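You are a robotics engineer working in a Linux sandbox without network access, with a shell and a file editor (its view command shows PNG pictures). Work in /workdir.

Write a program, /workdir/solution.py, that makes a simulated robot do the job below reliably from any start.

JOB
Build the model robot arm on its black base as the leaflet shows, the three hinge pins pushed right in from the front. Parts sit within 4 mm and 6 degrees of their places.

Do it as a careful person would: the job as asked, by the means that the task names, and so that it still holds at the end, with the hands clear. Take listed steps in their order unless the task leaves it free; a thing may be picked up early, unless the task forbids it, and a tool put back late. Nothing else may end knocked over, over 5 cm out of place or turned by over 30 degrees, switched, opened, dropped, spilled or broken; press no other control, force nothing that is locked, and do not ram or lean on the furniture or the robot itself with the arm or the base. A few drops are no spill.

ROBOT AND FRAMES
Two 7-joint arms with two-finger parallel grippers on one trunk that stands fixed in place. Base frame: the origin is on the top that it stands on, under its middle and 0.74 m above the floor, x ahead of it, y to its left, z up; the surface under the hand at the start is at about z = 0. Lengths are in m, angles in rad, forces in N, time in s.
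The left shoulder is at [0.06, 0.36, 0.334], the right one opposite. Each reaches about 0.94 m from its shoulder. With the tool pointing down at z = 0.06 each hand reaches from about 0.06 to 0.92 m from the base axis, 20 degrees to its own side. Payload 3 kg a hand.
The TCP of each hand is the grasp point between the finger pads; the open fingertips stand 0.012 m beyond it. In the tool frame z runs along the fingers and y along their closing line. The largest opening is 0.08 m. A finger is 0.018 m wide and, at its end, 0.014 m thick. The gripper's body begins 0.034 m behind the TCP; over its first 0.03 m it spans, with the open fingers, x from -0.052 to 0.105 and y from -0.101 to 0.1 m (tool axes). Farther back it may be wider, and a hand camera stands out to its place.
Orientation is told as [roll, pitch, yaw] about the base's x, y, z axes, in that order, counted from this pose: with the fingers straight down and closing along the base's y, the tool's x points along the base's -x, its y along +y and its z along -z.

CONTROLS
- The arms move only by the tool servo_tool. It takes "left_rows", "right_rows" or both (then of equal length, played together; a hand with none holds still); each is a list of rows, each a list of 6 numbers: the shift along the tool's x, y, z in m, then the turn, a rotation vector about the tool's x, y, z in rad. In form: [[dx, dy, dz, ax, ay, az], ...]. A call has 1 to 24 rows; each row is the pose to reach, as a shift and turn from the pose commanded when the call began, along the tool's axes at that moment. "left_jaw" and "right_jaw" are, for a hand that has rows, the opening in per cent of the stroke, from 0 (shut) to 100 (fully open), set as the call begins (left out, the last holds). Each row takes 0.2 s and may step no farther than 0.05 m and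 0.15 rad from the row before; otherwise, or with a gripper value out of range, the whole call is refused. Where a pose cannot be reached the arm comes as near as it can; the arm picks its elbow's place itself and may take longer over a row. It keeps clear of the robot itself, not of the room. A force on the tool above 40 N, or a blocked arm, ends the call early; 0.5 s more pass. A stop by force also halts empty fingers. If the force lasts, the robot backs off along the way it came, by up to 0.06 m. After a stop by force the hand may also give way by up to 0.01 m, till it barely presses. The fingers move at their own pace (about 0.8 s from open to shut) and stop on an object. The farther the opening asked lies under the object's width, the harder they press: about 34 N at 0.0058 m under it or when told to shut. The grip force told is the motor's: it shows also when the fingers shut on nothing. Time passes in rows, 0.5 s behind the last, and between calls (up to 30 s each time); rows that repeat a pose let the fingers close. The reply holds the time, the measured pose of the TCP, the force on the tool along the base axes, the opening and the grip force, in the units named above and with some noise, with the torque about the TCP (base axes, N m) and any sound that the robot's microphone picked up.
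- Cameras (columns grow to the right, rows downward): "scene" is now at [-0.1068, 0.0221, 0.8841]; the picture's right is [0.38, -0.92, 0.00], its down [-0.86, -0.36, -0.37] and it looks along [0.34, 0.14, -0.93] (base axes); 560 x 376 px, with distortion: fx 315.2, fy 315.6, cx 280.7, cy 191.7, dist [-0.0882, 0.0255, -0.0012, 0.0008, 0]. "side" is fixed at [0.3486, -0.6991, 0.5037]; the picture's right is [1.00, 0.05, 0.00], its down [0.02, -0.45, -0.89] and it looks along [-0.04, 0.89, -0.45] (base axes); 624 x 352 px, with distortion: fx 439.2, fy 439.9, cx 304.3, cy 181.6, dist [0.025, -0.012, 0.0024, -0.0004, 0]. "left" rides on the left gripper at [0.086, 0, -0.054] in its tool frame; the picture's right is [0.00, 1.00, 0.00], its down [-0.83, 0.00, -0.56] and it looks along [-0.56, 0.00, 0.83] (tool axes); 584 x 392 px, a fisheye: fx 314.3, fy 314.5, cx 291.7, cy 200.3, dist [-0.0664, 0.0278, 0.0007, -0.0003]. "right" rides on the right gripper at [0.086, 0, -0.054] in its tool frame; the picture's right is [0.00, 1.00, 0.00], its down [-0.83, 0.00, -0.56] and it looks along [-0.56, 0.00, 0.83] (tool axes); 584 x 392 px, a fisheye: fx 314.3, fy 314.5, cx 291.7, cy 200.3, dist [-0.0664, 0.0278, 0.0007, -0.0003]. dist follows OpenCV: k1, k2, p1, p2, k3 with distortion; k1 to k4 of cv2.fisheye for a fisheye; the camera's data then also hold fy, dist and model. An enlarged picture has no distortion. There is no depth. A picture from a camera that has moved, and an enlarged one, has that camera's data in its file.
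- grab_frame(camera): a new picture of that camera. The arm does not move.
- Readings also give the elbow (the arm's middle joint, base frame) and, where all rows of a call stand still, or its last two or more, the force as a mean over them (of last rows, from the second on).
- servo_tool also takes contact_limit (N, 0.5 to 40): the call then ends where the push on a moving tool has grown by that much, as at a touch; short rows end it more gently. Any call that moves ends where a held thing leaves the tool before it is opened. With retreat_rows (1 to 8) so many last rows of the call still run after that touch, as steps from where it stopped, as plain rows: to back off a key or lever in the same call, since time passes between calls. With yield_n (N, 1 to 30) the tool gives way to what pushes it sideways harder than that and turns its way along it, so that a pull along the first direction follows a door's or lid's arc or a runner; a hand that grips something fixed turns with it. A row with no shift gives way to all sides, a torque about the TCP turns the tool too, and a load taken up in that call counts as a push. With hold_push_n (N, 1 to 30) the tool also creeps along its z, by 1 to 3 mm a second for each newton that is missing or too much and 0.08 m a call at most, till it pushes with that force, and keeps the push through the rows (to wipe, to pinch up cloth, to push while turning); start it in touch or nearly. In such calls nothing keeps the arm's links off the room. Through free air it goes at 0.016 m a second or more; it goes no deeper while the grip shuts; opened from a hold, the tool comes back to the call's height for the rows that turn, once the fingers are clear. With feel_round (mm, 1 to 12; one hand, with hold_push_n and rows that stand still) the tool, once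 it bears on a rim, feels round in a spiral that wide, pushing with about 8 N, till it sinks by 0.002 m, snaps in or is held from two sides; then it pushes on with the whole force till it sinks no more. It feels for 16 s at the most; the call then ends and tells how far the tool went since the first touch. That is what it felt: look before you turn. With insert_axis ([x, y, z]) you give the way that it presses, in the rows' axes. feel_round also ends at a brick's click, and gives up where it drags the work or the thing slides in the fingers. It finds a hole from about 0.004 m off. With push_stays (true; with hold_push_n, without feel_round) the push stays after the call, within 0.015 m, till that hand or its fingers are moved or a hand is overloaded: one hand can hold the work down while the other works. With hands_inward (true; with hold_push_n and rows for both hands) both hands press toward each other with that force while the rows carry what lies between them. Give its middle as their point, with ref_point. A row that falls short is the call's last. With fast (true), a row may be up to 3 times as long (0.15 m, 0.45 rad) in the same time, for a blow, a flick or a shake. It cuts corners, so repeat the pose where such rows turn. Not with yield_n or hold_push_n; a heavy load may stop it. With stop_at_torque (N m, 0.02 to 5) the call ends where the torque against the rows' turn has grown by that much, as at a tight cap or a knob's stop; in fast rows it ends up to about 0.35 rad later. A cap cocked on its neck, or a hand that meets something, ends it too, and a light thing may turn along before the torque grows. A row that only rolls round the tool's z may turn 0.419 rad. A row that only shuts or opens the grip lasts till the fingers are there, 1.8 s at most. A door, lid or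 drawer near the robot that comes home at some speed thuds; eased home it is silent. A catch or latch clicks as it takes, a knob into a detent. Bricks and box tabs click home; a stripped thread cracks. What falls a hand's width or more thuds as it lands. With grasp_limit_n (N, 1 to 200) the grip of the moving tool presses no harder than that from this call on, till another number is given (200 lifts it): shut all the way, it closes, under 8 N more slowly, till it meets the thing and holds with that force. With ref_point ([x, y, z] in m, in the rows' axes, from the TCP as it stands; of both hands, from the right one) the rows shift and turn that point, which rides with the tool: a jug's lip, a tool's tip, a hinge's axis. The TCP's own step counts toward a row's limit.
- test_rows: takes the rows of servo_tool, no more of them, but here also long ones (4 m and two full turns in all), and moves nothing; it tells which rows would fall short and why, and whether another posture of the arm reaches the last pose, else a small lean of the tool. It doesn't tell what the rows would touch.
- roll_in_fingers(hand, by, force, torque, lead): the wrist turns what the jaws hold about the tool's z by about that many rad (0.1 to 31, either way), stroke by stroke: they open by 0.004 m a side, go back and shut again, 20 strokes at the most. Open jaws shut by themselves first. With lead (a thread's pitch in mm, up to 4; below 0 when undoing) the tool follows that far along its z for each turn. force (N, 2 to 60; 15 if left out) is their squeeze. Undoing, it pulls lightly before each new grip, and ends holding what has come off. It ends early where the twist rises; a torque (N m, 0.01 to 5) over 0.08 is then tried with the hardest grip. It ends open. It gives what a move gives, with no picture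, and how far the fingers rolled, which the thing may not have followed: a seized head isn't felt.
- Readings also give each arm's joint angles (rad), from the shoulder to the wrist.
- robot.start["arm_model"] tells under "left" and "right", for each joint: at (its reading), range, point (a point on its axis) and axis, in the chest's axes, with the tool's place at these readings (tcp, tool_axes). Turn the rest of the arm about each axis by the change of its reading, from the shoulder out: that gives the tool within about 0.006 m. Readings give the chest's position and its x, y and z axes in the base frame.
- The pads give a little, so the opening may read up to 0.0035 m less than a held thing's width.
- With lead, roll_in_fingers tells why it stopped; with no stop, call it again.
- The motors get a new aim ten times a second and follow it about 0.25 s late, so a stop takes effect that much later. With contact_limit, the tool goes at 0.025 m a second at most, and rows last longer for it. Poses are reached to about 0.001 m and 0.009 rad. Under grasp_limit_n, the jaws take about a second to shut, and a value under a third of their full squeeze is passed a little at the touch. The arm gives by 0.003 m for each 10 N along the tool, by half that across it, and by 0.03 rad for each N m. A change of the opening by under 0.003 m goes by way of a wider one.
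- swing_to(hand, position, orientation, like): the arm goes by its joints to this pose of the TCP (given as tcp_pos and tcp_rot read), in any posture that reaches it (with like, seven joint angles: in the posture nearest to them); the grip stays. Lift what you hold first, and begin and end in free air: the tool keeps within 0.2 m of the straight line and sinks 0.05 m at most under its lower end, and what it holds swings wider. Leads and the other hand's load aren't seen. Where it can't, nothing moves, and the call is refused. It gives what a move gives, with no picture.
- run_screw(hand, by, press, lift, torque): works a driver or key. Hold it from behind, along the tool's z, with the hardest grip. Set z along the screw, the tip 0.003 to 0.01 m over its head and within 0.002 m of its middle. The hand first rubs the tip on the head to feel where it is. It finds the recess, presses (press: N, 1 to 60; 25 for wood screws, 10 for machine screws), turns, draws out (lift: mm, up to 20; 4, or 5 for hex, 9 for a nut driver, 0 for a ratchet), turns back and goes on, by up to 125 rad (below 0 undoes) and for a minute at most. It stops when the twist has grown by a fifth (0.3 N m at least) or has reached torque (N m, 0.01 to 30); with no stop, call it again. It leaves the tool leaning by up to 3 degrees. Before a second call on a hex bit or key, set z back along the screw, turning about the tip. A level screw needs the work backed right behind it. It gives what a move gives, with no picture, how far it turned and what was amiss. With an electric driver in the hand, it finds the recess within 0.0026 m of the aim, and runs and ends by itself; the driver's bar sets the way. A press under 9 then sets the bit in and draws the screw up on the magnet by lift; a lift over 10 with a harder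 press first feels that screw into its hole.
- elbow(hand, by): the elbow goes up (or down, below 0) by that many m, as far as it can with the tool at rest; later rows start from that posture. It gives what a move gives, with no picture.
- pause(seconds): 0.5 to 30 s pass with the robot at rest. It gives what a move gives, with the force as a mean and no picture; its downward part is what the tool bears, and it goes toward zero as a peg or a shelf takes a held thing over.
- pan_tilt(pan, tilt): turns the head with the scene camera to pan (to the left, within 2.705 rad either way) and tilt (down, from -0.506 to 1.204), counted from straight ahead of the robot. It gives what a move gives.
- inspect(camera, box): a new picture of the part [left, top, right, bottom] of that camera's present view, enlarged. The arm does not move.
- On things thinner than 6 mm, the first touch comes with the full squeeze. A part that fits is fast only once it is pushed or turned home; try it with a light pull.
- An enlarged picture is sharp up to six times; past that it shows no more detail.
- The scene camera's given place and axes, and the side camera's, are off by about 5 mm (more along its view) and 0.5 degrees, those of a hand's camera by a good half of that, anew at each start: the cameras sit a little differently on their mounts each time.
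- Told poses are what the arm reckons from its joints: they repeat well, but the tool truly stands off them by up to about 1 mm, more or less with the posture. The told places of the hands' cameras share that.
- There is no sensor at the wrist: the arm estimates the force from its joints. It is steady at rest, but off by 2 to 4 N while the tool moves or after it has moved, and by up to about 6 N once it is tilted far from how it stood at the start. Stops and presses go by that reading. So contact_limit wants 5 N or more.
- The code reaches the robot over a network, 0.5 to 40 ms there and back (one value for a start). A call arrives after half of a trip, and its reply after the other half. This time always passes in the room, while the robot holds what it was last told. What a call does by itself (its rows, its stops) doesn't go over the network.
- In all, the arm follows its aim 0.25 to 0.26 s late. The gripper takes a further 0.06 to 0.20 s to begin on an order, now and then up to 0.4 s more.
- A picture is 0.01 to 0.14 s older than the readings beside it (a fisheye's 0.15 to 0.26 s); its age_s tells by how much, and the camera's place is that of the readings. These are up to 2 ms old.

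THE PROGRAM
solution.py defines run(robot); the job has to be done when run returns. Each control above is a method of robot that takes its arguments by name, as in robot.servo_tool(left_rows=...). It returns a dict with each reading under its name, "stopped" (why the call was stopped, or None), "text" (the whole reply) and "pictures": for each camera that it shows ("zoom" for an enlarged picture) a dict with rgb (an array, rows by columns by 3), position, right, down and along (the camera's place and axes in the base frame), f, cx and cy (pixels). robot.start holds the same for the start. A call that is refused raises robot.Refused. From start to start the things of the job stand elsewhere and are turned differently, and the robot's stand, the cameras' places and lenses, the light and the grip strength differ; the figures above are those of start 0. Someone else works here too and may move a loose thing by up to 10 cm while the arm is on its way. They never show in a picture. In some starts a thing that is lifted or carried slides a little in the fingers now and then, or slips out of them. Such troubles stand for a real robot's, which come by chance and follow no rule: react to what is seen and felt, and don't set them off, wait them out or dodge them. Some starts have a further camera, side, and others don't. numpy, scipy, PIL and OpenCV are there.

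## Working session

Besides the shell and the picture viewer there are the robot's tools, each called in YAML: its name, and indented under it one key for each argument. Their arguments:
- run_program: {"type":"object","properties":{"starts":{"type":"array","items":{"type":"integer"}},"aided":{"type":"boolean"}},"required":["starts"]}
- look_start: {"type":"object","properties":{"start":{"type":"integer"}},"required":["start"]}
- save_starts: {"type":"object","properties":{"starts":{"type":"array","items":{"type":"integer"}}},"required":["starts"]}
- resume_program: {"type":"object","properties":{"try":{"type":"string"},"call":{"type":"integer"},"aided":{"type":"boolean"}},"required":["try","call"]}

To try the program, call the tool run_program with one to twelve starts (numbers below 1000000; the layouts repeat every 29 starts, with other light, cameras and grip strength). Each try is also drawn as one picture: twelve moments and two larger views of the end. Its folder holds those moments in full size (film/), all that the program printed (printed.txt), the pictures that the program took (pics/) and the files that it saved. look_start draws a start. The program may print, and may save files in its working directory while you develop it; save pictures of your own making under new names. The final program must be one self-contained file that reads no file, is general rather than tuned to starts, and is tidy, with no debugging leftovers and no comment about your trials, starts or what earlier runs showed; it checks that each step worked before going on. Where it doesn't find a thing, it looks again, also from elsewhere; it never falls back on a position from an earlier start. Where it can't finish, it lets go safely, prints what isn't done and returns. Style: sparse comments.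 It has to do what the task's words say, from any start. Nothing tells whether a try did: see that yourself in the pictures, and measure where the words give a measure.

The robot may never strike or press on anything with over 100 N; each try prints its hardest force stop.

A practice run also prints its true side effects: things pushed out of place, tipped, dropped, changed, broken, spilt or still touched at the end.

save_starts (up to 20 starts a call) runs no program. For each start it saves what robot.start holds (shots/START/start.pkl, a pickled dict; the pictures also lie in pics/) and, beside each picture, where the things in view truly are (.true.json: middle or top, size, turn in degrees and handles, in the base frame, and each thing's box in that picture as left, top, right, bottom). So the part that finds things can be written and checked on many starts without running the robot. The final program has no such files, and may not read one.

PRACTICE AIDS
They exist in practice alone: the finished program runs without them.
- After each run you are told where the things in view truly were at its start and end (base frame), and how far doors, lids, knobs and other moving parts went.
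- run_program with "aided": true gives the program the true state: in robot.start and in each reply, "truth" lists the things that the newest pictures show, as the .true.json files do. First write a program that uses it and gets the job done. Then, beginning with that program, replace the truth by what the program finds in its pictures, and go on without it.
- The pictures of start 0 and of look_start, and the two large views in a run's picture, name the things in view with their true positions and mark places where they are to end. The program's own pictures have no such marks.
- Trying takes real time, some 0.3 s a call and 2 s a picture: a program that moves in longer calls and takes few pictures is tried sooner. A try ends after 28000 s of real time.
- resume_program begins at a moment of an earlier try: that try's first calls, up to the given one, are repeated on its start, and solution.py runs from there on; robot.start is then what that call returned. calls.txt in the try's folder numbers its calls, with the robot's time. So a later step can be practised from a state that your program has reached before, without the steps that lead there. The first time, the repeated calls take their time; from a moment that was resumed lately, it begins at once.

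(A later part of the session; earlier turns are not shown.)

```bash
cd /workdir && cat src/a_geom.py src/b_parts.py
```

```text
"""Builds the model robot arm of the leaflet: find a part, plan a grip, measure it in the hand, fit it, check it."""
import copy
import functools
import heapq
import itertools

import cv2
import numpy as np
from scipy.linalg import block_diag
from scipy.spatial import ConvexHull
from scipy.spatial.transform import Rotation

MM = 1e-3
DEG = np.pi / 180
EX, EY, EZ = np.eye(3)


# ---------------------------------------------------------------- geometry

def _plane_turn(angle, i, j):
    angle = np.asarray(angle, float)
    R = np.zeros(angle.shape + (3, 3))
    R[..., 3 - i - j, 3 - i - j] = 1
    R[..., i, i] = R[..., j, j] = np.cos(angle)
    R[..., j, i] = np.sin(angle)
    R[..., i, j] = -np.sin(angle)
    return R


def rx(angle):
    return _plane_turn(angle, 1, 2)


def ry(angle):
    return _plane_turn(angle, 2, 0)


def rz(angle):
    return _plane_turn(angle, 0, 1)


def unit(v):
    return v / (np.linalg.norm(v, axis=-1, keepdims=True) + 1e-12)


def dot(a, b):
    return np.einsum("...i,...i->...", a, b)


def turn(rotvec):
    return cv2.Rodrigues(np.array(rotvec, float))[0]


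def rotvec(R):
    sine = (R[..., [2, 0, 1], [1, 2, 0]] - R[..., [1, 2, 0], [2, 0, 1]]) / 2
    size = np.sqrt(dot(sine, sine)) + 1e-15
    angle = np.arctan2(size, (np.einsum("...ii", R) - 1) / 2)
    return Rotation.from_matrix(R).as_rotvec() if angle.max() > 3 else sine * (angle / size)[..., None]


def swing_between(a, b):
    axis = np.cross(a, b)
    if np.linalg.norm(axis) < 1e-9:
        axis = np.cross(a, np.eye(3)[np.argmin(abs(a))])
    return turn(unit(axis) * np.arccos(np.clip(a @ b, -1, 1)))


def pose(R=None, p=(0, 0, 0)):
    T = np.eye(4)
    if R is not None:
        T[:3, :3] = R
    T[:3, 3] = p
    return T


def inv(T):
    return pose(T[:3, :3].T, -T[:3, :3].T @ T[:3, 3])


def apply(T, points):
    return points @ T[:3, :3].T + T[:3, 3]


def shifted(T, v):
    return pose(T[:3, :3], T[:3, 3] + v)


def twisted(T, twist, about):
    R = turn(twist[3:])
    return pose(R @ T[:3, :3], about + R @ (T[:3, 3] - about) + twist[:3])


def twist_to(A, B, about):
    """The twist about a point that takes pose A to pose B."""
    D = B @ inv(A)
    return np.r_[apply(D, about) - about, rotvec(D[:3, :3])]


def blend(A, B, t):
    R = A[:3, :3] @ turn(t * rotvec(A[:3, :3].T @ B[:3, :3]))
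    return pose(R, A[:3, 3] + t * (B[:3, 3] - A[:3, 3]))


def gap(A, B):
    return np.linalg.norm(A[:3, 3] - B[:3, 3]), np.linalg.norm(rotvec(A[:3, :3].T @ B[:3, :3]))


def heading(T):
    return np.arctan2(T[1, 0], T[0, 0])


# ---------------------------------------------------------------- shapes (given in mm)

class Solid:
    """A convex piece of a part."""

    def __init__(self, corners, colour=None, bevel=0.0, rounding=0.0):
        self.colour, self.bevel, self.rounding = colour, bevel * MM, rounding * MM
        self.hull = ConvexHull(np.asarray(corners, float) * MM)
        self.corners = self.hull.points[self.hull.vertices]
        self.planes = self.hull.equations[np.unique(self.hull.equations.round(6), axis=0, return_index=True)[1]]
        self.middle = (self.corners.min(0) + self.corners.max(0)) / 2
        self.half = self.corners.max(0) - self.middle
        self.radius = np.linalg.norm(self.corners - self.middle, axis=1).max()

    def edges(self):
        hull = self.hull
        for i, (corners, others) in enumerate(zip(hull.simplices, hull.neighbors)):
            for k, j in enumerate(others):
                n1, n2 = hull.equations[i, :3], hull.equations[j, :3]
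                if j > i and n1 @ n2 < 1 - 1e-6:
                    a, b = hull.points[np.delete(corners, k)]
                    yield a, b, n1, n2

    def hides(self, points, eye):
        ray = eye - points
        along = np.clip(dot(self.middle - points, ray) / dot(ray, ray), 0, 1)
        near = np.linalg.norm(points + along[:, None] * ray - self.middle, axis=1) < self.radius + MM
        out = points[near] @ self.planes[:, :3].T + self.planes[:, 3] - 0.08 * MM
        rate = ray[near] @ self.planes[:, :3].T
        t = -out / np.where(abs(rate) < 1e-12, 1e-12, rate)
        hidden = np.zeros(len(points), bool)
        hidden[near] = np.where(rate < 0, t, 0).max(1, initial=0) < np.where(rate >= 0, t, 1).min(1, initial=1)
        return hidden

    def distance(self, points):
        return (points @ self.planes[:, :3].T + self.planes[:, 3]).max(-1)

    def skin(self, spacing):
        """Points spread evenly over the surface, corners first."""
        points = [self.corners]
        for a, b, _, _ in self.edges():
            points.append(np.linspace(a, b, int(np.linalg.norm(b - a) / spacing * 3) + 2))
        for a, b, c in self.hull.points[self.hull.simplices]:
            n = int(max(np.linalg.norm(b - a), np.linalg.norm(c - a)) / spacing * 2) + 2
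            u, v = np.triu_indices(n)
            points.append(a + np.outer(u, b - a) / (n - 1) + np.outer(n - 1 - v, c - a) / (n - 1))
        points = np.vstack(points)
        return points[np.unique(np.floor(points / spacing + 0.37), axis=0, return_index=True)[1]]


def box(x, y, z, colour=None, bevel=0.0):
    x, y, z = (v if isinstance(v, tuple) else (-v, v) for v in (x, y, z))
    return Solid(list(itertools.product(x, y, z)), colour, bevel)


def circle(radius, sides=40):
    a = (np.arange(sides) + 0.5) * 2 * np.pi / sides
    return radius * (1 + (np.pi / sides) ** 2 / 3) * np.c_[np.cos(a), np.sin(a)]


def rectangle(u, v, cut=0.0):
    (u0, u1), (v0, v1) = (w if isinstance(w, tuple) else (-w, w) for w in (u, v))
    if not cut:
        return np.array([(u0, v0), (u1, v0), (u1, v1), (u0, v1)], float)
    return np.array([(u0 + cut, v0), (u1 - cut, v0), (u1, v0 + cut), (u1, v1 - cut),
                     (u1 - cut, v1), (u0 + cut, v1), (u0, v1 - cut), (u0, v0 + cut)], float)


def lift(outline, axis, level):
    return np.insert(np.asarray(outline, float), axis, level, axis=1)


def prism(outline, axis, levels, colour=None, bevel=0.0):
    return Solid(np.vstack([lift(outline, axis, level) for level in levels]), colour, bevel)


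def lathe(profile, colour=None, bevel=0.0, at=(0, 0)):
    corners = np.vstack([lift(circle(r) + at, 2, z) for r, z in profile])
    return Solid(corners, colour, bevel, max(r for r, _ in profile))


def mouth(outline, axis, level, side, hosts=(0,), steep=0.2):
    """The rim of a hole in the face of the host solids that looks along one axis."""
    return lift(outline, axis, level) * MM, side * np.eye(3)[axis], hosts, steep


def band(radius, level, hosts):
    """The line round a cylinder where its colour changes."""
    return lift(circle(radius), 2, level) * MM, lift(circle(1), 2, 0), hosts, 0.25


class Hider:
    """Convex solids that block the view."""

    def __init__(self, solids):
        self.solids = solids
        corners = np.vstack([s.corners for s in solids])
        self.corners = corners[ConvexHull(corners).vertices]
        self.middle = (corners.min(0) + corners.max(0)) / 2
        self.radius = np.linalg.norm(corners - self.middle, axis=1).max()

    def hides(self, points, eye):
        return np.any([s.hides(points, eye) for s in self.solids], axis=0)


class Shape(Hider):
    """Convex solids and hole rims, with points sampled along all their edges."""

    def __init__(self, solids, mouths=(), spacing=1.0 * MM):
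        super().__init__(solids)
        self.mouths = mouths
        rows = []

        def add(a, b, n1, n2, bevel, hosts, steep, rim):
            length = np.linalg.norm(b - a)
            trim = bevel if length > 6 * MM else 0
            n = max(1, round((length - 2 * trim) / spacing))
            along = (b - a) / length
            points = a + along * (trim + (np.arange(n)[:, None] + 0.5) / n * (length - 2 * trim))
            rest = np.r_[along, n1, n2, bevel, sum(1 << h for h in hosts), steep, rim, length / n]
            rows.append(np.c_[points, np.tile(rest, (n, 1))])

        for k, solid in enumerate(solids):
            for edge in solid.edges():
                add(*edge, solid.bevel, (k,), 0.12 if solid.bevel < 2 * MM else 1, -1)
        for k, (outline, normal, hosts, steep) in enumerate(mouths):
            for a, b, n in zip(outline, np.roll(outline, 1, axis=0), np.broadcast_to(normal, outline.shape)):
                add(a, b, n, n, 0.0, hosts, steep, k)
        rows = np.vstack(rows)
        hosts = rows[:, 13].astype(int)
        for k, solid in enumerate(solids):
            keep = (solid.distance(rows[:, :3]) > 0.08 * MM) | (hosts >> k & 1 > 0)
            rows, hosts = rows[keep], hosts[keep]
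        self.points, self.tangent, self.n1, self.n2 = (rows[:, i:i + 3].copy() for i in (0, 3, 6, 9))
        self.bevel, self.steep, self.length = rows[:, 12], rows[:, 14], rows[:, 16]
        self.hosts, self.rim = hosts, rows[:, 15].astype(int)
        self.bend = dot(self.n1, self.n2)
        self.luck = (np.arange(len(rows)) * 0.6180339887) % 1

    def distance(self, points):
        return np.min([s.distance(points) for s in self.solids], axis=0)

    def outline(self, eye, spacing):
        """Edge points seen from eye: place, tangent, outward normal (zero on inner edges) and rim number."""
        i = np.flatnonzero(self.luck * spacing < self.length)
        view = unit(eye - self.points[i])
        f1, f2 = dot(view, self.n1[i]), dot(view, self.n2[i])
        contour = f1 * f2 < 0
        inner = (np.minimum(f1, f2) > self.steep[i]) & ((self.bend[i] < 0.85) | (self.rim[i] >= 0))
        keep = contour | inner
        i, view, contour = i[keep], view[keep], contour[keep]
        mean = self.n1[i] + self.n2[i]
        across = unit(np.cross(self.tangent[i], view))
        across *= np.sign(dot(across, mean))[:, None]
        normal = np.where(contour[:, None], across, unit(mean))
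        points = self.points[i] + self.bevel[i, None] * (normal - mean / (1 + self.bend[i, None]))
        seen = np.ones(len(i), bool)
        for k, solid in enumerate(self.solids):
            test = seen & (self.hosts[i] >> k & 1 == 0)
            seen[test] = ~solid.hides(self.points[i[test]], eye)
        return points[seen], self.tangent[i[seen]], (normal * contour[:, None])[seen], self.rim[i[seen]]


# ---------------------------------------------------------------- the kit and the leaflet

def at(x=0.0, y=0.0, z=0.0, R=None):
    return pose(R, np.array([x, y, z]) * MM)


def spins(n):
    return [pose(rz(2 * np.pi * k / n)) for k in range(n)]


class Pinch:
    """A place on a part for the pads: middle, closing axis, width, how unwelcome it is, how near the fingertips."""

    def __init__(self, middle, axis, width, cost=0.0, shallow=0.0):
        self.middle, self.axis, self.width, self.cost = np.array(middle) * MM, axis, width * MM, cost
        self.shallow = shallow * MM


class Kind:
    """A sort of part: the turns that leave it the same, how it may lie, and the slots it has for other parts."""

    def __init__(self, name, shape, turns=None, pinches=(), count=1, stance=None, sides=(), slots=(), twins=()):
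        self.name, self.shape, self.pinches, self.count, self.slots = name, shape, pinches, count, slots
        self.stances = [pose(swing_between(down, -EZ), (shape.corners @ down).max() * EZ)
                        for down in unit(np.array([-EZ, *sides]))]
        if stance is not None:
            self.stances[0] = stance
        self.round = turns is None
        self.turns = np.array(spins(24) if self.round else turns)
        self.twins = [np.eye(4), *twins]

    def nearest(self, T, wanted):
        """The pose that is the same as T for this part and nearest to the wanted one."""
        if self.round:
            return pose(swing_between(wanted[:3, 2], T[:3, 2]) @ wanted[:3, :3], T[:3, 3])
        return max(T @ self.turns, key=lambda S: np.trace(S[:3, :3].T @ wanted[:3, :3]))


def cross_hole(x, z, half, hosts=(0,)):
    return [mouth(circle(4.6) + (x, z), 1, side * half, side, hosts) for side in (-1, 1)]


HALF_TURN_X, HALF_TURN_Y, HALF_TURN_Z = (pose(R(np.pi)) for R in (rx, ry, rz))
LEVEL = rx(np.pi / 2)

BASE = Kind("base", Shape(
    [box((-72.2, 60), 50, (0, 17.9), "black", 0.6), lathe([(32.9, 17), (32.9, 35.6)], "black", 0.6),
     box(12, 12, (35, 64), "grey", 1.0)],
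    [mouth(circle(6.55) + (-52.4, 0), 2, 17.9, 1)]), spins(1), [Pinch((0, 0, 52), EY, 24), Pinch((0, 0, 52), EX, 24)])

RING = Kind("dial ring", Shape(
    [lathe([(29.5, 0), (29.5, 10)], "yellow", 0.6)],
    [mouth(rectangle(12.5, 12.5), 2, 10, 1), mouth(rectangle(12.5, 12.5), 2, 0, -1)]), spins(4),
    [Pinch(rz(a * DEG) @ (x, 0, z), rz(a * DEG) @ EY, 59, cost + 0.1 * (a > 0))
     for x, z, cost in ((0, 11, 0.0), (0, 13.5, 0.5), (7, 13.5, 1.0), (13, 13.5, 2.2)) for a in range(0, 90, 15)])

TURRET = Kind("turret", Shape(
    [lathe([(31, 0), (31, 25.5)], "grey", 0.8), box(23, 20, (25, 64), "grey", 0.6)]
    + [prism([(-23, 25), (23, 25), (23, 64), (17, 70), (-17, 70), (-23, 64)], 1, (s * 10.4, s * 20), "grey", 0.6)
       for s in (-1, 1)],
    cross_hole(0, 50.3, 20, (1, 2, 3))
    + [mouth(rectangle(18.6, 10.6), 2, 64, 1, (1,)), mouth(rectangle(12.5, 12.5), 2, 0, -1)]), spins(2),
    [Pinch((0, 0, 54), EY, 40), Pinch((0, 0, 42), EY, 40, 0.2), Pinch((0, 0, 52), EX, 46, 0.1),
     Pinch((0, 0, 42), EX, 46, 0.3)], sides=[EZ, (0, 4, 1)])

LOWER_ARM = Kind("lower arm", Shape(
    [prism(rectangle(18, 55.2, 2.1), 1, (-10, 10), "teal", 1.0)], cross_hole(0, 31.1, 10) + cross_hole(0, -31.1, 10)),
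    [np.eye(4), HALF_TURN_X, HALF_TURN_Y, HALF_TURN_Z],
    [Pinch((0, y, z), EX, 36, cost) for z, cost in ((40, 0.0), (28, 0.1), (16, 0.3), (0, 0.5)) for y in (-4, 4)]
    + [Pinch((0, 0, 42), EY, 20, 0.2), Pinch((0, 0, 20), EY, 20, 0.4)], stance=at(z=10, R=LEVEL), sides=[EX, EZ])

ELBOW = Kind("elbow housing", Shape(
    [box(24, 20, (5, 78), "grey", 0.6), lathe([(16, 77), (16, 90)], "grey", 0.8),
     prism([(-23, -16), (-23, 16), (-66, 16), (-70, 12), (-70, -12), (-66, -16)], 2, (42, 56), "grey", 1.0)]
    + [prism([(-24, 5), (-19, 0), (19, 0), (24, 5), (24, 9), (-24, 9)], 1, (s * 10.4, s * 20), "grey", 0.6)
       for s in (-1, 1)],
    cross_hole(0, 18, 20) + [mouth(circle(6.6), 2, 90, 1, (1,)), mouth(circle(6.6) + (-53.1, 0), 2, 56, 1, (2,)),
                             mouth(rectangle(10.5, (49.5, 70.3)), 0, 24, 1), mouth(rectangle(18.6, 10.6), 2, 5, -1)]),
    spins(1),
    [Pinch((0, 0, 65), EY, 40), Pinch((0, 0, 52), EY, 40, 0.2), Pinch((0, 0, 36), EY, 40, 0.4),
     Pinch((0, -6, 27), EX, 48, 0.8), Pinch((0, 6, 27), EX, 48, 0.8)]
    + [Pinch((0, 0, z), rz(a * DEG) @ EY, 32, 1.0) for a in range(0, 180, 15) for z in (87.5, 90.5)], sides=[EY, -EY, EX])

FOREARM = Kind("forearm", Shape(
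    [box((-22.8, 21.2), 16, 16, "teal", 3.8), prism(rectangle((0, 52.8), 12, 1.2), 1, (-10, 10), "teal", 0.8),
     box((-52.7, 0), 10, 10, "teal", 1.0)], cross_hole(37, 0, 10, (1,))),
    spins(1),
    [Pinch((x, 0, 0), EY, 32, cost) for x, cost in ((8, 0.0), (0, 0.1))]
    + [Pinch((x, 0, 7), EY, 32, 0.3) for x in (-10, 0, 8)]
    + [Pinch((42, 0, 2), EY, 20, 0.5), Pinch((-40, 0, 2), EY, 20, 1.0), Pinch((8, 0, 0), EZ, 32, 0.5)], sides=[EY],
    twins=[HALF_TURN_Z, pose(LEVEL), pose(LEVEL) @ HALF_TURN_Y])

WRIST = Kind("wrist housing", Shape(
    [prism(np.r_[circle(20) + (52, 0), [(0.3, 20), (0.3, -20)]], 2, (-17.9, 17.9), "grey", 0.6)],
    cross_hole(16, 0, 20) + [mouth(circle(10.55) + (54, 0), 2, 17.9 * s, s) for s in (-1, 1)]
    + [mouth(rectangle(10.4, 12.6), 0, 0.3, -1)]), spins(1),
    [Pinch((38, 0, 0), EY, 40), Pinch((28, 0, 0), EY, 40, 0.1), Pinch((32, 0, 0), EZ, 36, 0.5),
     Pinch((36.1, 0, 12), EX, 71.7, 1.5)]
    + [Pinch((x, 0, 9), EY, 40, 0.3) for x in (12, 30, 48)], sides=[EY, -EX])

MOTOR = Kind("axis motor", Shape(
    [lathe([(14, 16.5), (14, 38), (12, 40)], "black"), lathe([(14, 10.1), (14, 16.5)], "metal", 0.4),
     lathe([(3.2, 0), (6, 2.4), (6, 11)], "metal")], [band(14, 16.5, (0, 1))]),
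    pinches=[Pinch((0, 0, 27), EY, 28), Pinch((0, 0, 34), EY, 28, 0.2)], count=3, sides=[EX, EZ])

FLANGE = Kind("tool flange", Shape(
    [lathe([(15, 24.5), (15, 35.2), (14.2, 36)], "grey"), lathe([(8.5, 0), (10, 1.5), (10, 25)], "metal")],
    [mouth(circle(7.5), 2, 36, 1)]),
    pinches=[Pinch((0, 0, 35), EY, 30), Pinch((0, 0, 38.5), EY, 30, 0.2), Pinch((0, 0, 30), EY, 30, 0.5)],
    sides=[(23, 0, -5), EZ])

PIN = Kind("hinge pin", Shape(
    [lathe([(8.9, 43.2), (8.9, 54.8), (7.7, 56)], "blue"), lathe([(1.4, 0), (4, 5), (4, 44)], "metal")]),
    pinches=[Pinch((0, 0, 54), EY, 18), Pinch((0, 0, 57), EY, 18, 0.3), Pinch((0, 0, 53.5), EY, 18, 0.5, 3.5)],
    count=3, stance=at(z=14, R=LEVEL), sides=[(39, 0, -5), EZ])

STYLUS = Kind("stylus", Shape(
    [lathe([(7, 66), (7, 82), (5, 84)], "red"), lathe([(1.5, 0), (4.9, 7.6), (4.9, 67)], "red")]),
    pinches=[Pinch((0, 0, 77), EY, 14), Pinch((0, 0, 80), EY, 14, 0.1), Pinch((0, 0, 77), EY, 14, 0.8, 4.5)],
    stance=at(z=4), sides=[(28, 0, -1)])

RACK = Kind("parts rack", Shape(
    [box(135, 20, (0, 14), "white"), lathe([(9.5, 13), (9.5, 36)], "white", at=(122, 0))],
    [mouth(circle(r) + (x, 0), 2, 14, 1) for x, r in ((-103, 6.6), (-45, 6.6), (13, 6.6), (69, 10.5))]), spins(1),
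    slots=[(STYLUS, at(122, 0, 4))])

PIN_REST = Kind("pin rest", Shape(
    [box(75, 16, (0, 10), "white")]
    + [box(x, 16, (9, 16), "white") for x in ((-75, -54.5), (-45.5, -4.5), (4.5, 45.5), (54.5, 75))]), spins(2),
    slots=[(PIN, S @ at(x, 25.6, 14, LEVEL)) for x in (-50, 0, 50) for S in spins(2)])

PARTS = (RING, LOWER_ARM, FOREARM, ELBOW, TURRET, WRIST, MOTOR, FLANGE, STYLUS, PIN)
KIT = (BASE, RACK, PIN_REST, *PARTS)


class Step:
    """A part's place on its host, the way it goes in (host's axes) and how deep (mm)."""

    def __init__(self, title, kind, host, place, way, depth):
        self.title, self.kind, self.host, self.place, self.way, self.depth = title, kind, host, place, way, depth * MM
        self.level = not way[2]


LEAFLET = (
    Step("dial ring", RING, BASE, at(z=36), -EZ, 28),
    Step("turret", TURRET, BASE, at(z=46), -EZ, 18),
    Step("lower arm", LOWER_ARM, TURRET, at(z=81.3), -EZ, 44),
    Step("shoulder pin", PIN, TURRET, at(0, 23, 50.3, LEVEL), EY, 43),
    Step("elbow housing", ELBOW, LOWER_ARM, at(z=13.1), -EZ, 42),
    Step("elbow pin", PIN, ELBOW, at(0, 23, 18, LEVEL), EY, 43),
    Step("base motor", MOTOR, BASE, at(-52.4, 0, 8), -EZ, 10),
    Step("shelf motor", MOTOR, ELBOW, at(-53.1, 0, 46), -EZ, 10),
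    Step("top motor", MOTOR, ELBOW, at(0, 0, 80), -EZ, 10),
    Step("forearm", FOREARM, ELBOW, at(47, 0, 60), -EX, 30),
    Step("wrist housing", WRIST, FOREARM, at(21), -EX, 32),
    Step("wrist pin", PIN, WRIST, at(16, 23, 0, LEVEL), EY, 43),
    Step("tool flange", FLANGE, WRIST, at(54, 0, -6.5), -EZ, 24.5),
    Step("stylus", STYLUS, FLANGE, at(z=-30), -EZ, 66),
)
```

```bash
cd /workdir && cat src/c_vision.py src/d_body.py
```

```text
# ---------------------------------------------------------------- pictures and edge fitting

class Picture:
    """An undistorted picture with its camera's pose; one that is only planned has no colours."""

    def __init__(self, rgb, T, f, centre):
        self.rgb, self.T, self.f, self.centre = rgb, T, f, np.asarray(centre, float)
        self.size = np.array(rgb.shape[1::-1])
        self.levels, self.blind = {}, None

    @property
    def eye(self):
        return self.T[:3, 3]

    @property
    def matrix(self):
        return np.array([[self.f, 0, self.centre[0]], [0, self.f, self.centre[1]], [0, 0, 1]]) @ self.T[:3, :3].T

    def project(self, points):
        v = (points - self.eye) @ self.T[:3, :3]
        return self.f * v[..., :2] / np.maximum(v[..., 2:], 1e-3) + self.centre

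    def rays(self, pixels):
        v = (np.asarray(pixels, float) - self.centre) / self.f
        return np.concatenate([v, np.ones_like(v[..., :1])], -1) @ self.T[:3, :3].T

    def ground(self, pixels, height=0.0):
        ray = self.rays(pixels)
        return self.eye + ray * (height - self.eye[2]) / np.minimum(ray[..., 2:], -1e-3)

    def shows(self, points, border=3):
        uv = self.project(points)
        inside = ((uv > border) & (uv < self.size - 1 - border)).all(-1)
        if self.blind is not None:
            inside[inside] = ~self.blind[tuple(uv[inside].astype(int).T[::-1])]
        return inside

    def cut(self, points, border):
        """The piece of the picture round the points."""
        uv, border = self.project(points), border / self.pixel(points.mean(0))
        (left, top), (right, bottom) = low, _ = np.clip([uv.min(0) - border, uv.max(0) + border], [(0, 0), (8, 8)],
                                                        [self.size - 8, self.size]).astype(int)
        piece = Picture(self.rgb[top:bottom, left:right], self.T, self.f, self.centre - low)
        piece.blind = self.blind[top:bottom, left:right]
        return piece

    def pixel(self, point):
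        return (point - self.eye) @ self.T[:3, 2] / self.f

    def gradients(self, blur):
        if blur not in self.levels:
            smooth = cv2.GaussianBlur(self.rgb.astype(np.float32), (0, 0), blur)
            gx, gy = (cv2.Sobel(smooth, cv2.CV_32F, a, 1 - a, scale=blur / 3.2) for a in (1, 0))
            floor = np.percentile(np.linalg.norm(gx[::5, ::5], axis=2), 40)
            self.levels[blur] = gx, gy, 1.0 + 1.5 * floor
        return self.levels[blur]


def sample(image, uv):
    uv = np.asarray(uv, np.float32)
    return cv2.remap(image, uv[..., 0], uv[..., 1], cv2.INTER_LINEAR, borderMode=cv2.BORDER_REPLICATE)


class Edges:
    """A shape's visible edge points in one picture, each with the picture's edges found across it."""

    def __init__(self, picture, shape, T, reach, hiders=(), count=500):
        self.picture = picture
        self.pixel = picture.pixel(apply(T, shape.middle))
        spacing = max(3 * self.pixel, shape.radius * 16 / count)
        local, tangent, outward, rim = shape.outline(apply(inv(T), picture.eye), spacing)
        points = apply(T, local)
        seen = picture.shows(points)
        for other, place in hiders:
            seen[seen] = ~other.hides(apply(inv(place), points[seen]), apply(inv(place), picture.eye))
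        along = picture.project(points + MM * tangent @ T[:3, :3].T) - picture.project(points)
        seen &= np.linalg.norm(along, axis=1) > 0.25 * MM / self.pixel
        self.local, self.rim, points, along = local[seen], rim[seen], points[seen], unit(along[seen])
        self.uv, self.normal = picture.project(points), along[:, ::-1] * [1, -1]
        self.side = np.sign(dot(picture.project(points + MM * outward[seen] @ T[:3, :3].T) - self.uv, self.normal))
        self.found, self.weight = np.zeros((len(points), 1)), np.ones((len(points), 1))
        if len(points) and picture.rgb.size:
            self.search(along, max(reach / self.pixel, 4.0))

    def search(self, along, reach):
        blur = 1.0 if reach < 12 else 1.6 if reach < 30 else 2.6
        gx, gy, floor = self.picture.gradients(blur)
        step = 0.8 * blur
        offsets = np.arange(-int(reach / step) - 1, int(reach / step) + 2) * step
        line = self.uv[:, None] + offsets[:, None] * self.normal[:, None]
        gx, gy = (sum(sample(g, line + k * blur * along[:, None]) for k in (-1.5, 0, 1.5)) / 3 for g in (gx, gy))
        nx, ny = self.normal.T[:, :, None, None].astype(np.float32)
        across = np.linalg.norm(gx * nx + gy * ny, axis=2)
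        clean = np.maximum(across - 1.5 * np.linalg.norm(gx * ny - gy * nx, axis=2) - 0.5 * floor, 0)
        a, b, c = across[:, :-2], across[:, 1:-1], across[:, 2:]
        strength = np.where((b > a) & (b >= c), clean[:, 1:-1], 0)
        place = offsets[1:-1] + step * 0.5 * (c - a) / np.maximum(2 * b - a - c, 1e-6)
        best = np.argsort(-strength, axis=1)[:, :5]
        strength, self.found = np.take_along_axis(strength, best, 1), np.take_along_axis(place, best, 1)
        self.weight = strength / (strength + 2 * floor) * (0.4 + 0.6 * strength / (strength.max(1, keepdims=True) + 1e-6))

    def match(self, T, sigma):
        """Offset in m from each point to its likely edge, and how sure that is."""
        now = dot(self.picture.project(apply(T, self.local)) - self.uv, self.normal)
        miss = (self.found - now[:, None]) * self.pixel
        weight = self.weight * np.exp(-0.5 * (miss / max(sigma, 1.1 * self.pixel)) ** 2)
        total = weight.sum(1)
        return (weight * miss).sum(1) / (total + 1e-9), total / (total + 0.15)

    def slopes(self, T, about):
        points = apply(T, self.local)
        R = self.picture.T[:3, :3]
        v = (points - self.picture.eye) @ R
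        g = np.c_[self.normal, -dot(self.normal, v[:, :2]) / v[:, 2]] @ R.T * (self.picture.f * self.pixel / v[:, 2:])
        return np.c_[g, np.cross(points - about, g)]


def spread(shift, angle, axes=None):
    """Information matrix of a pose known to within shift (mm) and angle (degrees) along the given axes."""
    A = np.kron(np.eye(2), np.eye(3) if axes is None else axes)
    return A @ np.diag(np.r_[np.ones(3) * shift * MM, np.ones(3) * angle * DEG] ** -2) @ A.T


FIXED = spread(0.001, 0.0001)


def lever(offset):
    """Turns a twist about one point into the same twist about a point that far away."""
    A = np.eye(6)
    A[:3, 3:] = np.cross(offset, np.eye(3))
    return A


class Guess:
    """A shape, where it is thought to be and how firmly; a fit moves T and fills in the rest."""

    def __init__(self, shape, T, prior, about=None):
        self.shape, self.T, self.start, self.prior = shape, T, T, prior
        self.about = apply(T, shape.middle) if about is None else about
        self.edges, self.info, self.tolerance = [], np.zeros((6, 6)), MM

    @property
    def seen(self):
        return sum(len(e.local) for e in self.edges)

    def score(self, choose=lambda e: e.rim > -2):
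        """The share of the chosen edge points that lie on an edge of a picture."""
        sure = np.concatenate([e.match(self.T, self.tolerance)[1][choose(e)] for e in self.edges])
        return float(np.minimum(sure / 0.6, 1).mean()) if len(sure) > 5 else 0.0

    def support(self):
        return (self.score() - 0.6) * self.seen

    def refuted(self, least=0.6):
        return self.seen > 30 and self.score() < least


class View:
    """A picture, what may hide things in it, and how firmly its camera's pose is known."""

    def __init__(self, picture, hiders=(), prior=FIXED):
        self.picture, self.hiders, self.prior = copy.copy(picture), list(hiders), prior
        self.start, self.about = picture.T, picture.eye


def trace(guesses, views, reach, count):
    for guess in guesses:
        others = [(g.shape, g.T) for g in guesses if g is not guess]
        guess.edges = [Edges(v.picture, guess.shape, guess.T, reach, v.hiders + others, count) for v in views]


def fit(guesses, views, reach=4 * MM, count=500, finest=0.0):
    """Moves shapes and cameras together till the shapes' edges lie on the pictures' edges."""
    while True:
        trace(guesses, views, reach, count)
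        pixel = min(e.pixel for guess in guesses for e in guess.edges)
        for sigma in np.geomspace(reach / 2, reach / 5, 5):
            moves = np.linalg.solve(*equations(guesses, views, sigma)).reshape(-1, 6)
            for guess, move in zip(guesses, moves):
                guess.T = twisted(guess.T, move, guess.about)
            for view, move in zip(views, moves[len(guesses):]):
                view.picture.T = twisted(view.picture.T, move, view.about)
        if reach <= max(4.5 * pixel, finest):
            break
        reach /= 2.2
    for guess in guesses:
        guess.tolerance = max(0.3 * MM, 1.1 * pixel, finest / 3)
    return guesses[0]


def refit(guesses, views, alternatives, least):
    """Fits shapes and cameras together; a shape that scores under its least is tried from its alternative starts."""

    def jointly(starts):
        fresh = [Guess(g.shape, T, g.prior, g.about) for g, T in zip(guesses, starts)]
        cameras = [View(v.picture, v.hiders, v.prior) for v in views]
        fit(fresh, cameras, 5 * MM)
        LAST[:] = fresh, cameras  # dev
        return fresh

    def alone(guess, starts):
        fixed = [View(v.picture, v.hiders + [(g.shape, g.T) for g in found if g is not guess]) for v in views]
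        tries = [fit([Guess(guess.shape, T, guess.prior, guess.about)], fixed, 5 * MM, 300) for T in [guess.start, *starts]]
        best = max(tries, key=Guess.support)
        note("    starts", [(round(g.score(), 2), g.seen) for g in tries[:1] + [best]], tries.index(best))  # dev
        return best.T if best.support() > tries[0].support() + 0.03 * tries[0].seen + 3 else guess.start

    found = jointly([guess.T for guess in guesses])
    starts = [alone(g, others) if g.refuted(bar) else g.start for g, others, bar in zip(found, alternatives, least)]
    return found if all(T is g.start for T, g in zip(starts, found)) else jointly(starts)


def equations(guesses, views, sigma):
    """The normal equations for small moves of all shapes and cameras."""
    n = len(guesses)
    info = block_diag(*[x.prior for x in guesses + views])
    pull = -info @ np.concatenate([twist_to(g.start, g.T, g.about) for g in guesses]
                                  + [twist_to(v.start, v.picture.T, v.about) for v in views])
    for i, guess in enumerate(guesses):
        guess.info = np.zeros((6, 6))
        for k, (view, e) in enumerate(zip(views, guess.edges)):
            miss, sure = e.match(guess.T, sigma)
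            J = e.slopes(guess.T, guess.about)
            # neighbouring points err alike, so many of them count for little more than a few
            weight = sure * 25 / max(len(miss), 100) / max(0.15 * MM, 0.6 * e.pixel, 0.3 * sigma) ** 2
            # one picture tells little of how far away a shape is, as its size and its edges are not known exactly
            sight = guess.about - view.about
            slack = np.c_[J[:, :3] @ sight * 0.004, e.side * max(0.15 * MM, 0.3 * e.pixel)]
            J = np.c_[J, -J @ lever(sight), miss, slack]
            H = (J * weight[:, None]).T @ J
            H = H[:13, :13] - H[:13, 13:] @ np.linalg.solve(H[13:, 13:] + np.eye(2), H[13:, :13])
            both = np.r_[6 * i:6 * i + 6, 6 * (n + k):6 * (n + k) + 6]
            guess.info += H[:6, :6]
            info[np.ix_(both, both)] += H[:12, :12]
            pull[both] += H[:12, 12]
    return info, pull


# ---------------------------------------------------------------- the robot's own build

UPPER_ARM, FORE_ARM, WRIST_TO_TCP = np.array([[0.0825, 0, 0.316], [-0.0825, 0, 0.384], [-0.088, 0, 0.207]])
FINGERS_DOWN = np.diag([-1.0, 1.0, -1.0])
STROKE = 80 * MM

# balls (x, y, z, radius in mm) that cover each link of the right arm; the left arm is its mirror image
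LINKS = (
    ((0, 0, -170, 58), (0, -5, -115, 58), (0, -30, -60, 58), (0, -35, 0, 58), (0, -72, 0, 57)),
    ((0, 35, 0, 58), (0, 72, 0, 57), (0, 30, 60, 58), (0, 5, 115, 58), (0, 0, 170, 57)),
    ((0, 0, 215, 57), (25, 15, 262, 57), (82, 28, 316, 54), (82, 58, 316, 52), (55, 35, 290, 54)),
    ((0, -28, 0, 54), (0, -58, 0, 52), (-35, -32, 35, 54), (-75, -8, 70, 56), (-82, 0, 115, 56)),
    ((0, 0, -220, 56), (0, 40, -185, 42), (0, 72, -150, 32), (0, 85, -110, 28), (0, 88, -70, 30), (0, 80, -25, 40),
     (0, 78, 0, 50), (0, 40, 0, 50)),
    ((0, -8, 0, 50), (-45, 0, -5, 48), (-88, 0, -38, 46), (-88, 0, 0, 48), (-88, 0, 45, 46)),
    ((0, 0, -135, 48),),
)
FOOT = ((0, 0, 105, 62), (0, 0, 50, 72), (-50, 0, 75, 66), (-100, 0, 60, 62), (-10, 62, 15, 34), (-10, -62, 15, 34),
        (-65, 58, 15, 34), (-65, -58, 15, 34), (-120, 50, 15, 34), (-120, -50, 15, 34), (40, 30, 10, 36),
        (40, -30, 10, 36), (12, 0, 111, 88))
MAST = ([(0, 0, 20, 62), (0, 0, 65, 40)] + [(x, 0, 95, 36) for x in range(-120, 61, 36)]
        + [(-0.3 * h, 0, 100 + h, 45) for h in range(30, 331, 50)] + [(-100, 0, z, 55) for z in range(480, 900, 70)]
        + [(-110, 0, 890, 90)])
MAST_FOOT = [(solid, np.eye(4)) for solid in (box((-150, 74), 27, (84, 106)), lathe([(51, 0), (51, 85)]))]
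HAND_BALLS = ([(0, y, -52, 27) for y in range(-84, 85, 28)] + [(0, y, -80, 36) for y in range(-74, 75, 37)]
              + [(93, 0, -66, 26), (58, 0, -84, 20), (-38, 0, -64, 28), (0, -58, -122, 38), (0, 72, -120, 32),
                 (0, 0, -115, 46)])
FINGER_BALLS = ((0, 7, 4, 14), (0, 9, -12, 15), (0, 12, -27, 17))
HAND_SOLIDS = [
    Solid([(x * s, y * t, z) for x, y, z in ((18, 99, -34), (23, 101, -45), (31, 101, -75), (31, 98, -100))
           for s in (-1, 1) for t in (-1, 1)]),
    box((-53, -20), 16, (-82, -46)), box((76, 106), 14, (-84, -48)),
    prism([(20, -102), (20, -84), (80, -64), (90, -82)], 1, (-14, 14)), lathe([(45, -135), (45, -100)])]
FINGER = [(x * s, y, z) for x, z, ys in ((9, 12, (0, 14)), (10.5, -20, (0, 23)), (10.5, -34, (0, 23)))
          for y in ys for s in (-1, 1)]
HAND_SKIN = np.vstack([s.skin(12 * MM) for s in HAND_SOLIDS])
FINGER_SKIN = Solid(FINGER).skin(6 * MM)
MIRROR = np.array([1, -1, 1])


def both_fingers(points, width):
    points = points + [0, width / 2, 0]
    return np.vstack([points, points * MIRROR])


def hand_skin(width):
    return np.vstack([both_fingers(FINGER_SKIN, width), HAND_SKIN])


def hand_corners(width):
    return np.vstack([both_fingers(FINGER_SKIN[::6], width), HAND_SKIN[::8]]
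                     + [solid.corners for solid in HAND_SOLIDS[:3]])


def hand_shape(width):
    fingers = both_fingers((np.array(FINGER) * [1.1, 1.05, 1] + [0, -0.5, 0.8]) * MM, width).reshape(2, -1, 3) / MM
    shape = Hider(HAND_SOLIDS[:2] + [Solid(f) for f in fingers])
    shape.width = width  # dev
    return shape


def hand_balls(width, side):
    body, finger = np.array(HAND_BALLS) * MM, np.array(FINGER_BALLS) * MM
    fingers = np.c_[both_fingers(finger[:, :3], width), np.tile(finger[:, 3], 2)]
    return np.vstack([body * [1, side, 1, 1], fingers])


def carried(poses, points):
    return points @ np.swapaxes(poses[..., :3, :3], -1, -2) + poses[..., None, :3, 3]


class Arm:
    """The kinematics of one arm; joint angles come in arrays of one posture a row."""

    def __init__(self, start, name):
        model = start["arm_model"][name]
        self.name, self.shunned = name, []
        self.low, self.high = np.array(model["range"]).T
        self.shoulder = np.array(model["point"][0]) + start["chest position"]
        self.side = np.sign(model["axis"][0][2])
        self.signs = np.where(np.arange(7) % 2, 1, self.side)
        self.links = [np.array(link) * MM * [1, self.side, 1, 1] for link in LINKS]
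        self.radii = np.concatenate([link[:, 3] for link in self.links])
        self.owner = np.concatenate([[k] * len(link) for k, link in enumerate(self.links)])
        self.foot = np.array(FOOT) * MM + [*self.shoulder[:2], 0, 0]
        self.column = np.vstack([self.foot, [[*self.shoulder - h * EZ, 70 * MM] for h in (0, 0.055, 0.11, 0.17)]])

    def frames(self, q):
        q = np.atleast_2d(q) * self.signs
        R = [rz(q[:, 0])]
        for i in range(1, 7):
            R.append(R[-1] @ (ry if i % 2 else rz)(q[:, i]))
        shoulder = np.broadcast_to(self.shoulder, (len(q), 3))
        elbow = shoulder + R[2] @ UPPER_ARM
        wrist = elbow + R[3] @ FORE_ARM
        T = np.zeros((len(q), 7, 4, 4))
        T[..., :3, :3], T[..., 3, 3] = np.stack(R, 1), 1
        T[..., :3, 3] = np.stack([shoulder] * 3 + [elbow, wrist, wrist, wrist + R[5] @ WRIST_TO_TCP], 1)
        return T

    def tool(self, q):
        return self.frames(q)[0, 6]

    def balls(self, q, gear):
        """Middles (postures, balls) and radii of the balls of the arm and of the gear on its tool."""
        frames = self.frames(q)
        middles = [carried(frames[:, k], link[:, :3]) for k, link in enumerate(self.links)]
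        return np.concatenate(middles + [carried(frames[:, 6], gear[:, :3])], 1), np.r_[self.radii, gear[:, 3]]

    def filled(self, q, gear, margin=10 * MM):
        middles, radii = self.balls(q, gear)
        return np.vstack([np.c_[middles.reshape(-1, 3), np.tile(radii + margin, len(middles))], self.foot])

    def slack(self, q):
        return np.minimum(q - self.low, self.high - q).min(-1)

    def solve(self, poses, samples=48):
        """Postures that put the tool at the poses, for many angles of the last joint, and the pose each is for."""
        poses = np.reshape(poses, (-1, 4, 4))
        index = np.repeat(np.arange(len(poses)), samples)
        q7 = np.tile(np.linspace(self.low[6] + 0.1, self.high[6] - 0.1, samples), len(poses)) * self.side
        R6 = poses[index, :3, :3] @ rz(-q7)
        reach = poses[index, :3, 3] - R6 @ WRIST_TO_TCP - self.shoulder
        a, b = np.linalg.norm(UPPER_ARM), np.linalg.norm(FORE_ARM)
        cos4 = (dot(reach, reach) - a * a - b * b) / (2 * a * b)
        q4 = (np.arccos(np.clip(cos4, -1, 1)) + np.arctan2(UPPER_ARM[0], UPPER_ARM[2])
              - np.arctan2(FORE_ARM[0], FORE_ARM[2]))
        in4, in6 = ry(-q4) @ UPPER_ARM + FORE_ARM, np.einsum("nji,nj->ni", R6, reach)
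        sin5 = -in6[:, 1] / in4[:, 0]
        ok = (abs(cos4) < 0.985) & (abs(sin5) < 1)
        q7, R6, q4, in4, in6, q5 = q7[ok], R6[ok], q4[ok], in4[ok], in6[ok], np.arcsin(sin5[ok])
        found = []
        for q5 in (q5, np.copysign(np.pi, q5) - q5):
            q6 = np.arctan2(in4[:, 0] * np.cos(q5), in4[:, 2]) - np.arctan2(in6[:, 0], in6[:, 2])
            q6 = (q6 + 1.8) % (2 * np.pi) - 1.8
            R3 = R6 @ ry(-q6) @ rz(-q5) @ ry(-q4)
            for s in (1, -1):
                q1, q3 = np.arctan2(s * R3[:, 1, 2], s * R3[:, 0, 2]), np.arctan2(s * R3[:, 2, 1], -s * R3[:, 2, 0])
                found.append(np.c_[q1, s * np.arccos(np.clip(R3[:, 2, 2], -1, 1)), q3, q4, q5, q6, q7] * self.signs)
        q = np.vstack(found)
        inside = self.slack(q) > 0.06
        return q[inside], np.tile(index[ok], 4)[inside]

    def jacobian(self, frames):
        axes = np.where((np.arange(7) % 2)[:, None], frames[..., :3, 1], frames[..., :3, 2]) * self.signs[:, None]
        return np.concatenate([np.cross(axes, frames[:, 6:, :3, 3] - frames[..., :3, 3]), axes], 2).swapaxes(1, 2)

    def follow(self, q, poses):
        """The postures that rows through these poses lead to, and whether they get there with ease."""
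        q, trail, ok = np.atleast_2d(q), [], True
        for T in poses:
            before = q
            for _ in range(2):
                frames = self.frames(q)
                error = np.c_[T[:3, 3] - frames[:, 6, :3, 3], rotvec(T[:3, :3] @ frames[:, 6, :3, :3].swapaxes(1, 2))]
                J = self.jacobian(frames)
                q = q + (np.linalg.solve(J @ J.swapaxes(1, 2) + 1e-5 * np.eye(6), error[..., None]) * J).sum(1)
            ok = ok & (abs(error).max(1) < 0.006) & (abs(q - before).max(1) < 0.3) & (self.slack(q) > 0.05)
            trail.append(q)
        return np.stack(trail, 1), ok

    def nimbleness(self, q):
        """Small near postures from which the tool cannot move every way."""
        J = self.jacobian(self.frames(q)) * np.array([1, 1, 1, 0.3, 0.3, 0.3])[:, None]
        return np.linalg.svd(J, compute_uv=False)[:, -1]
```

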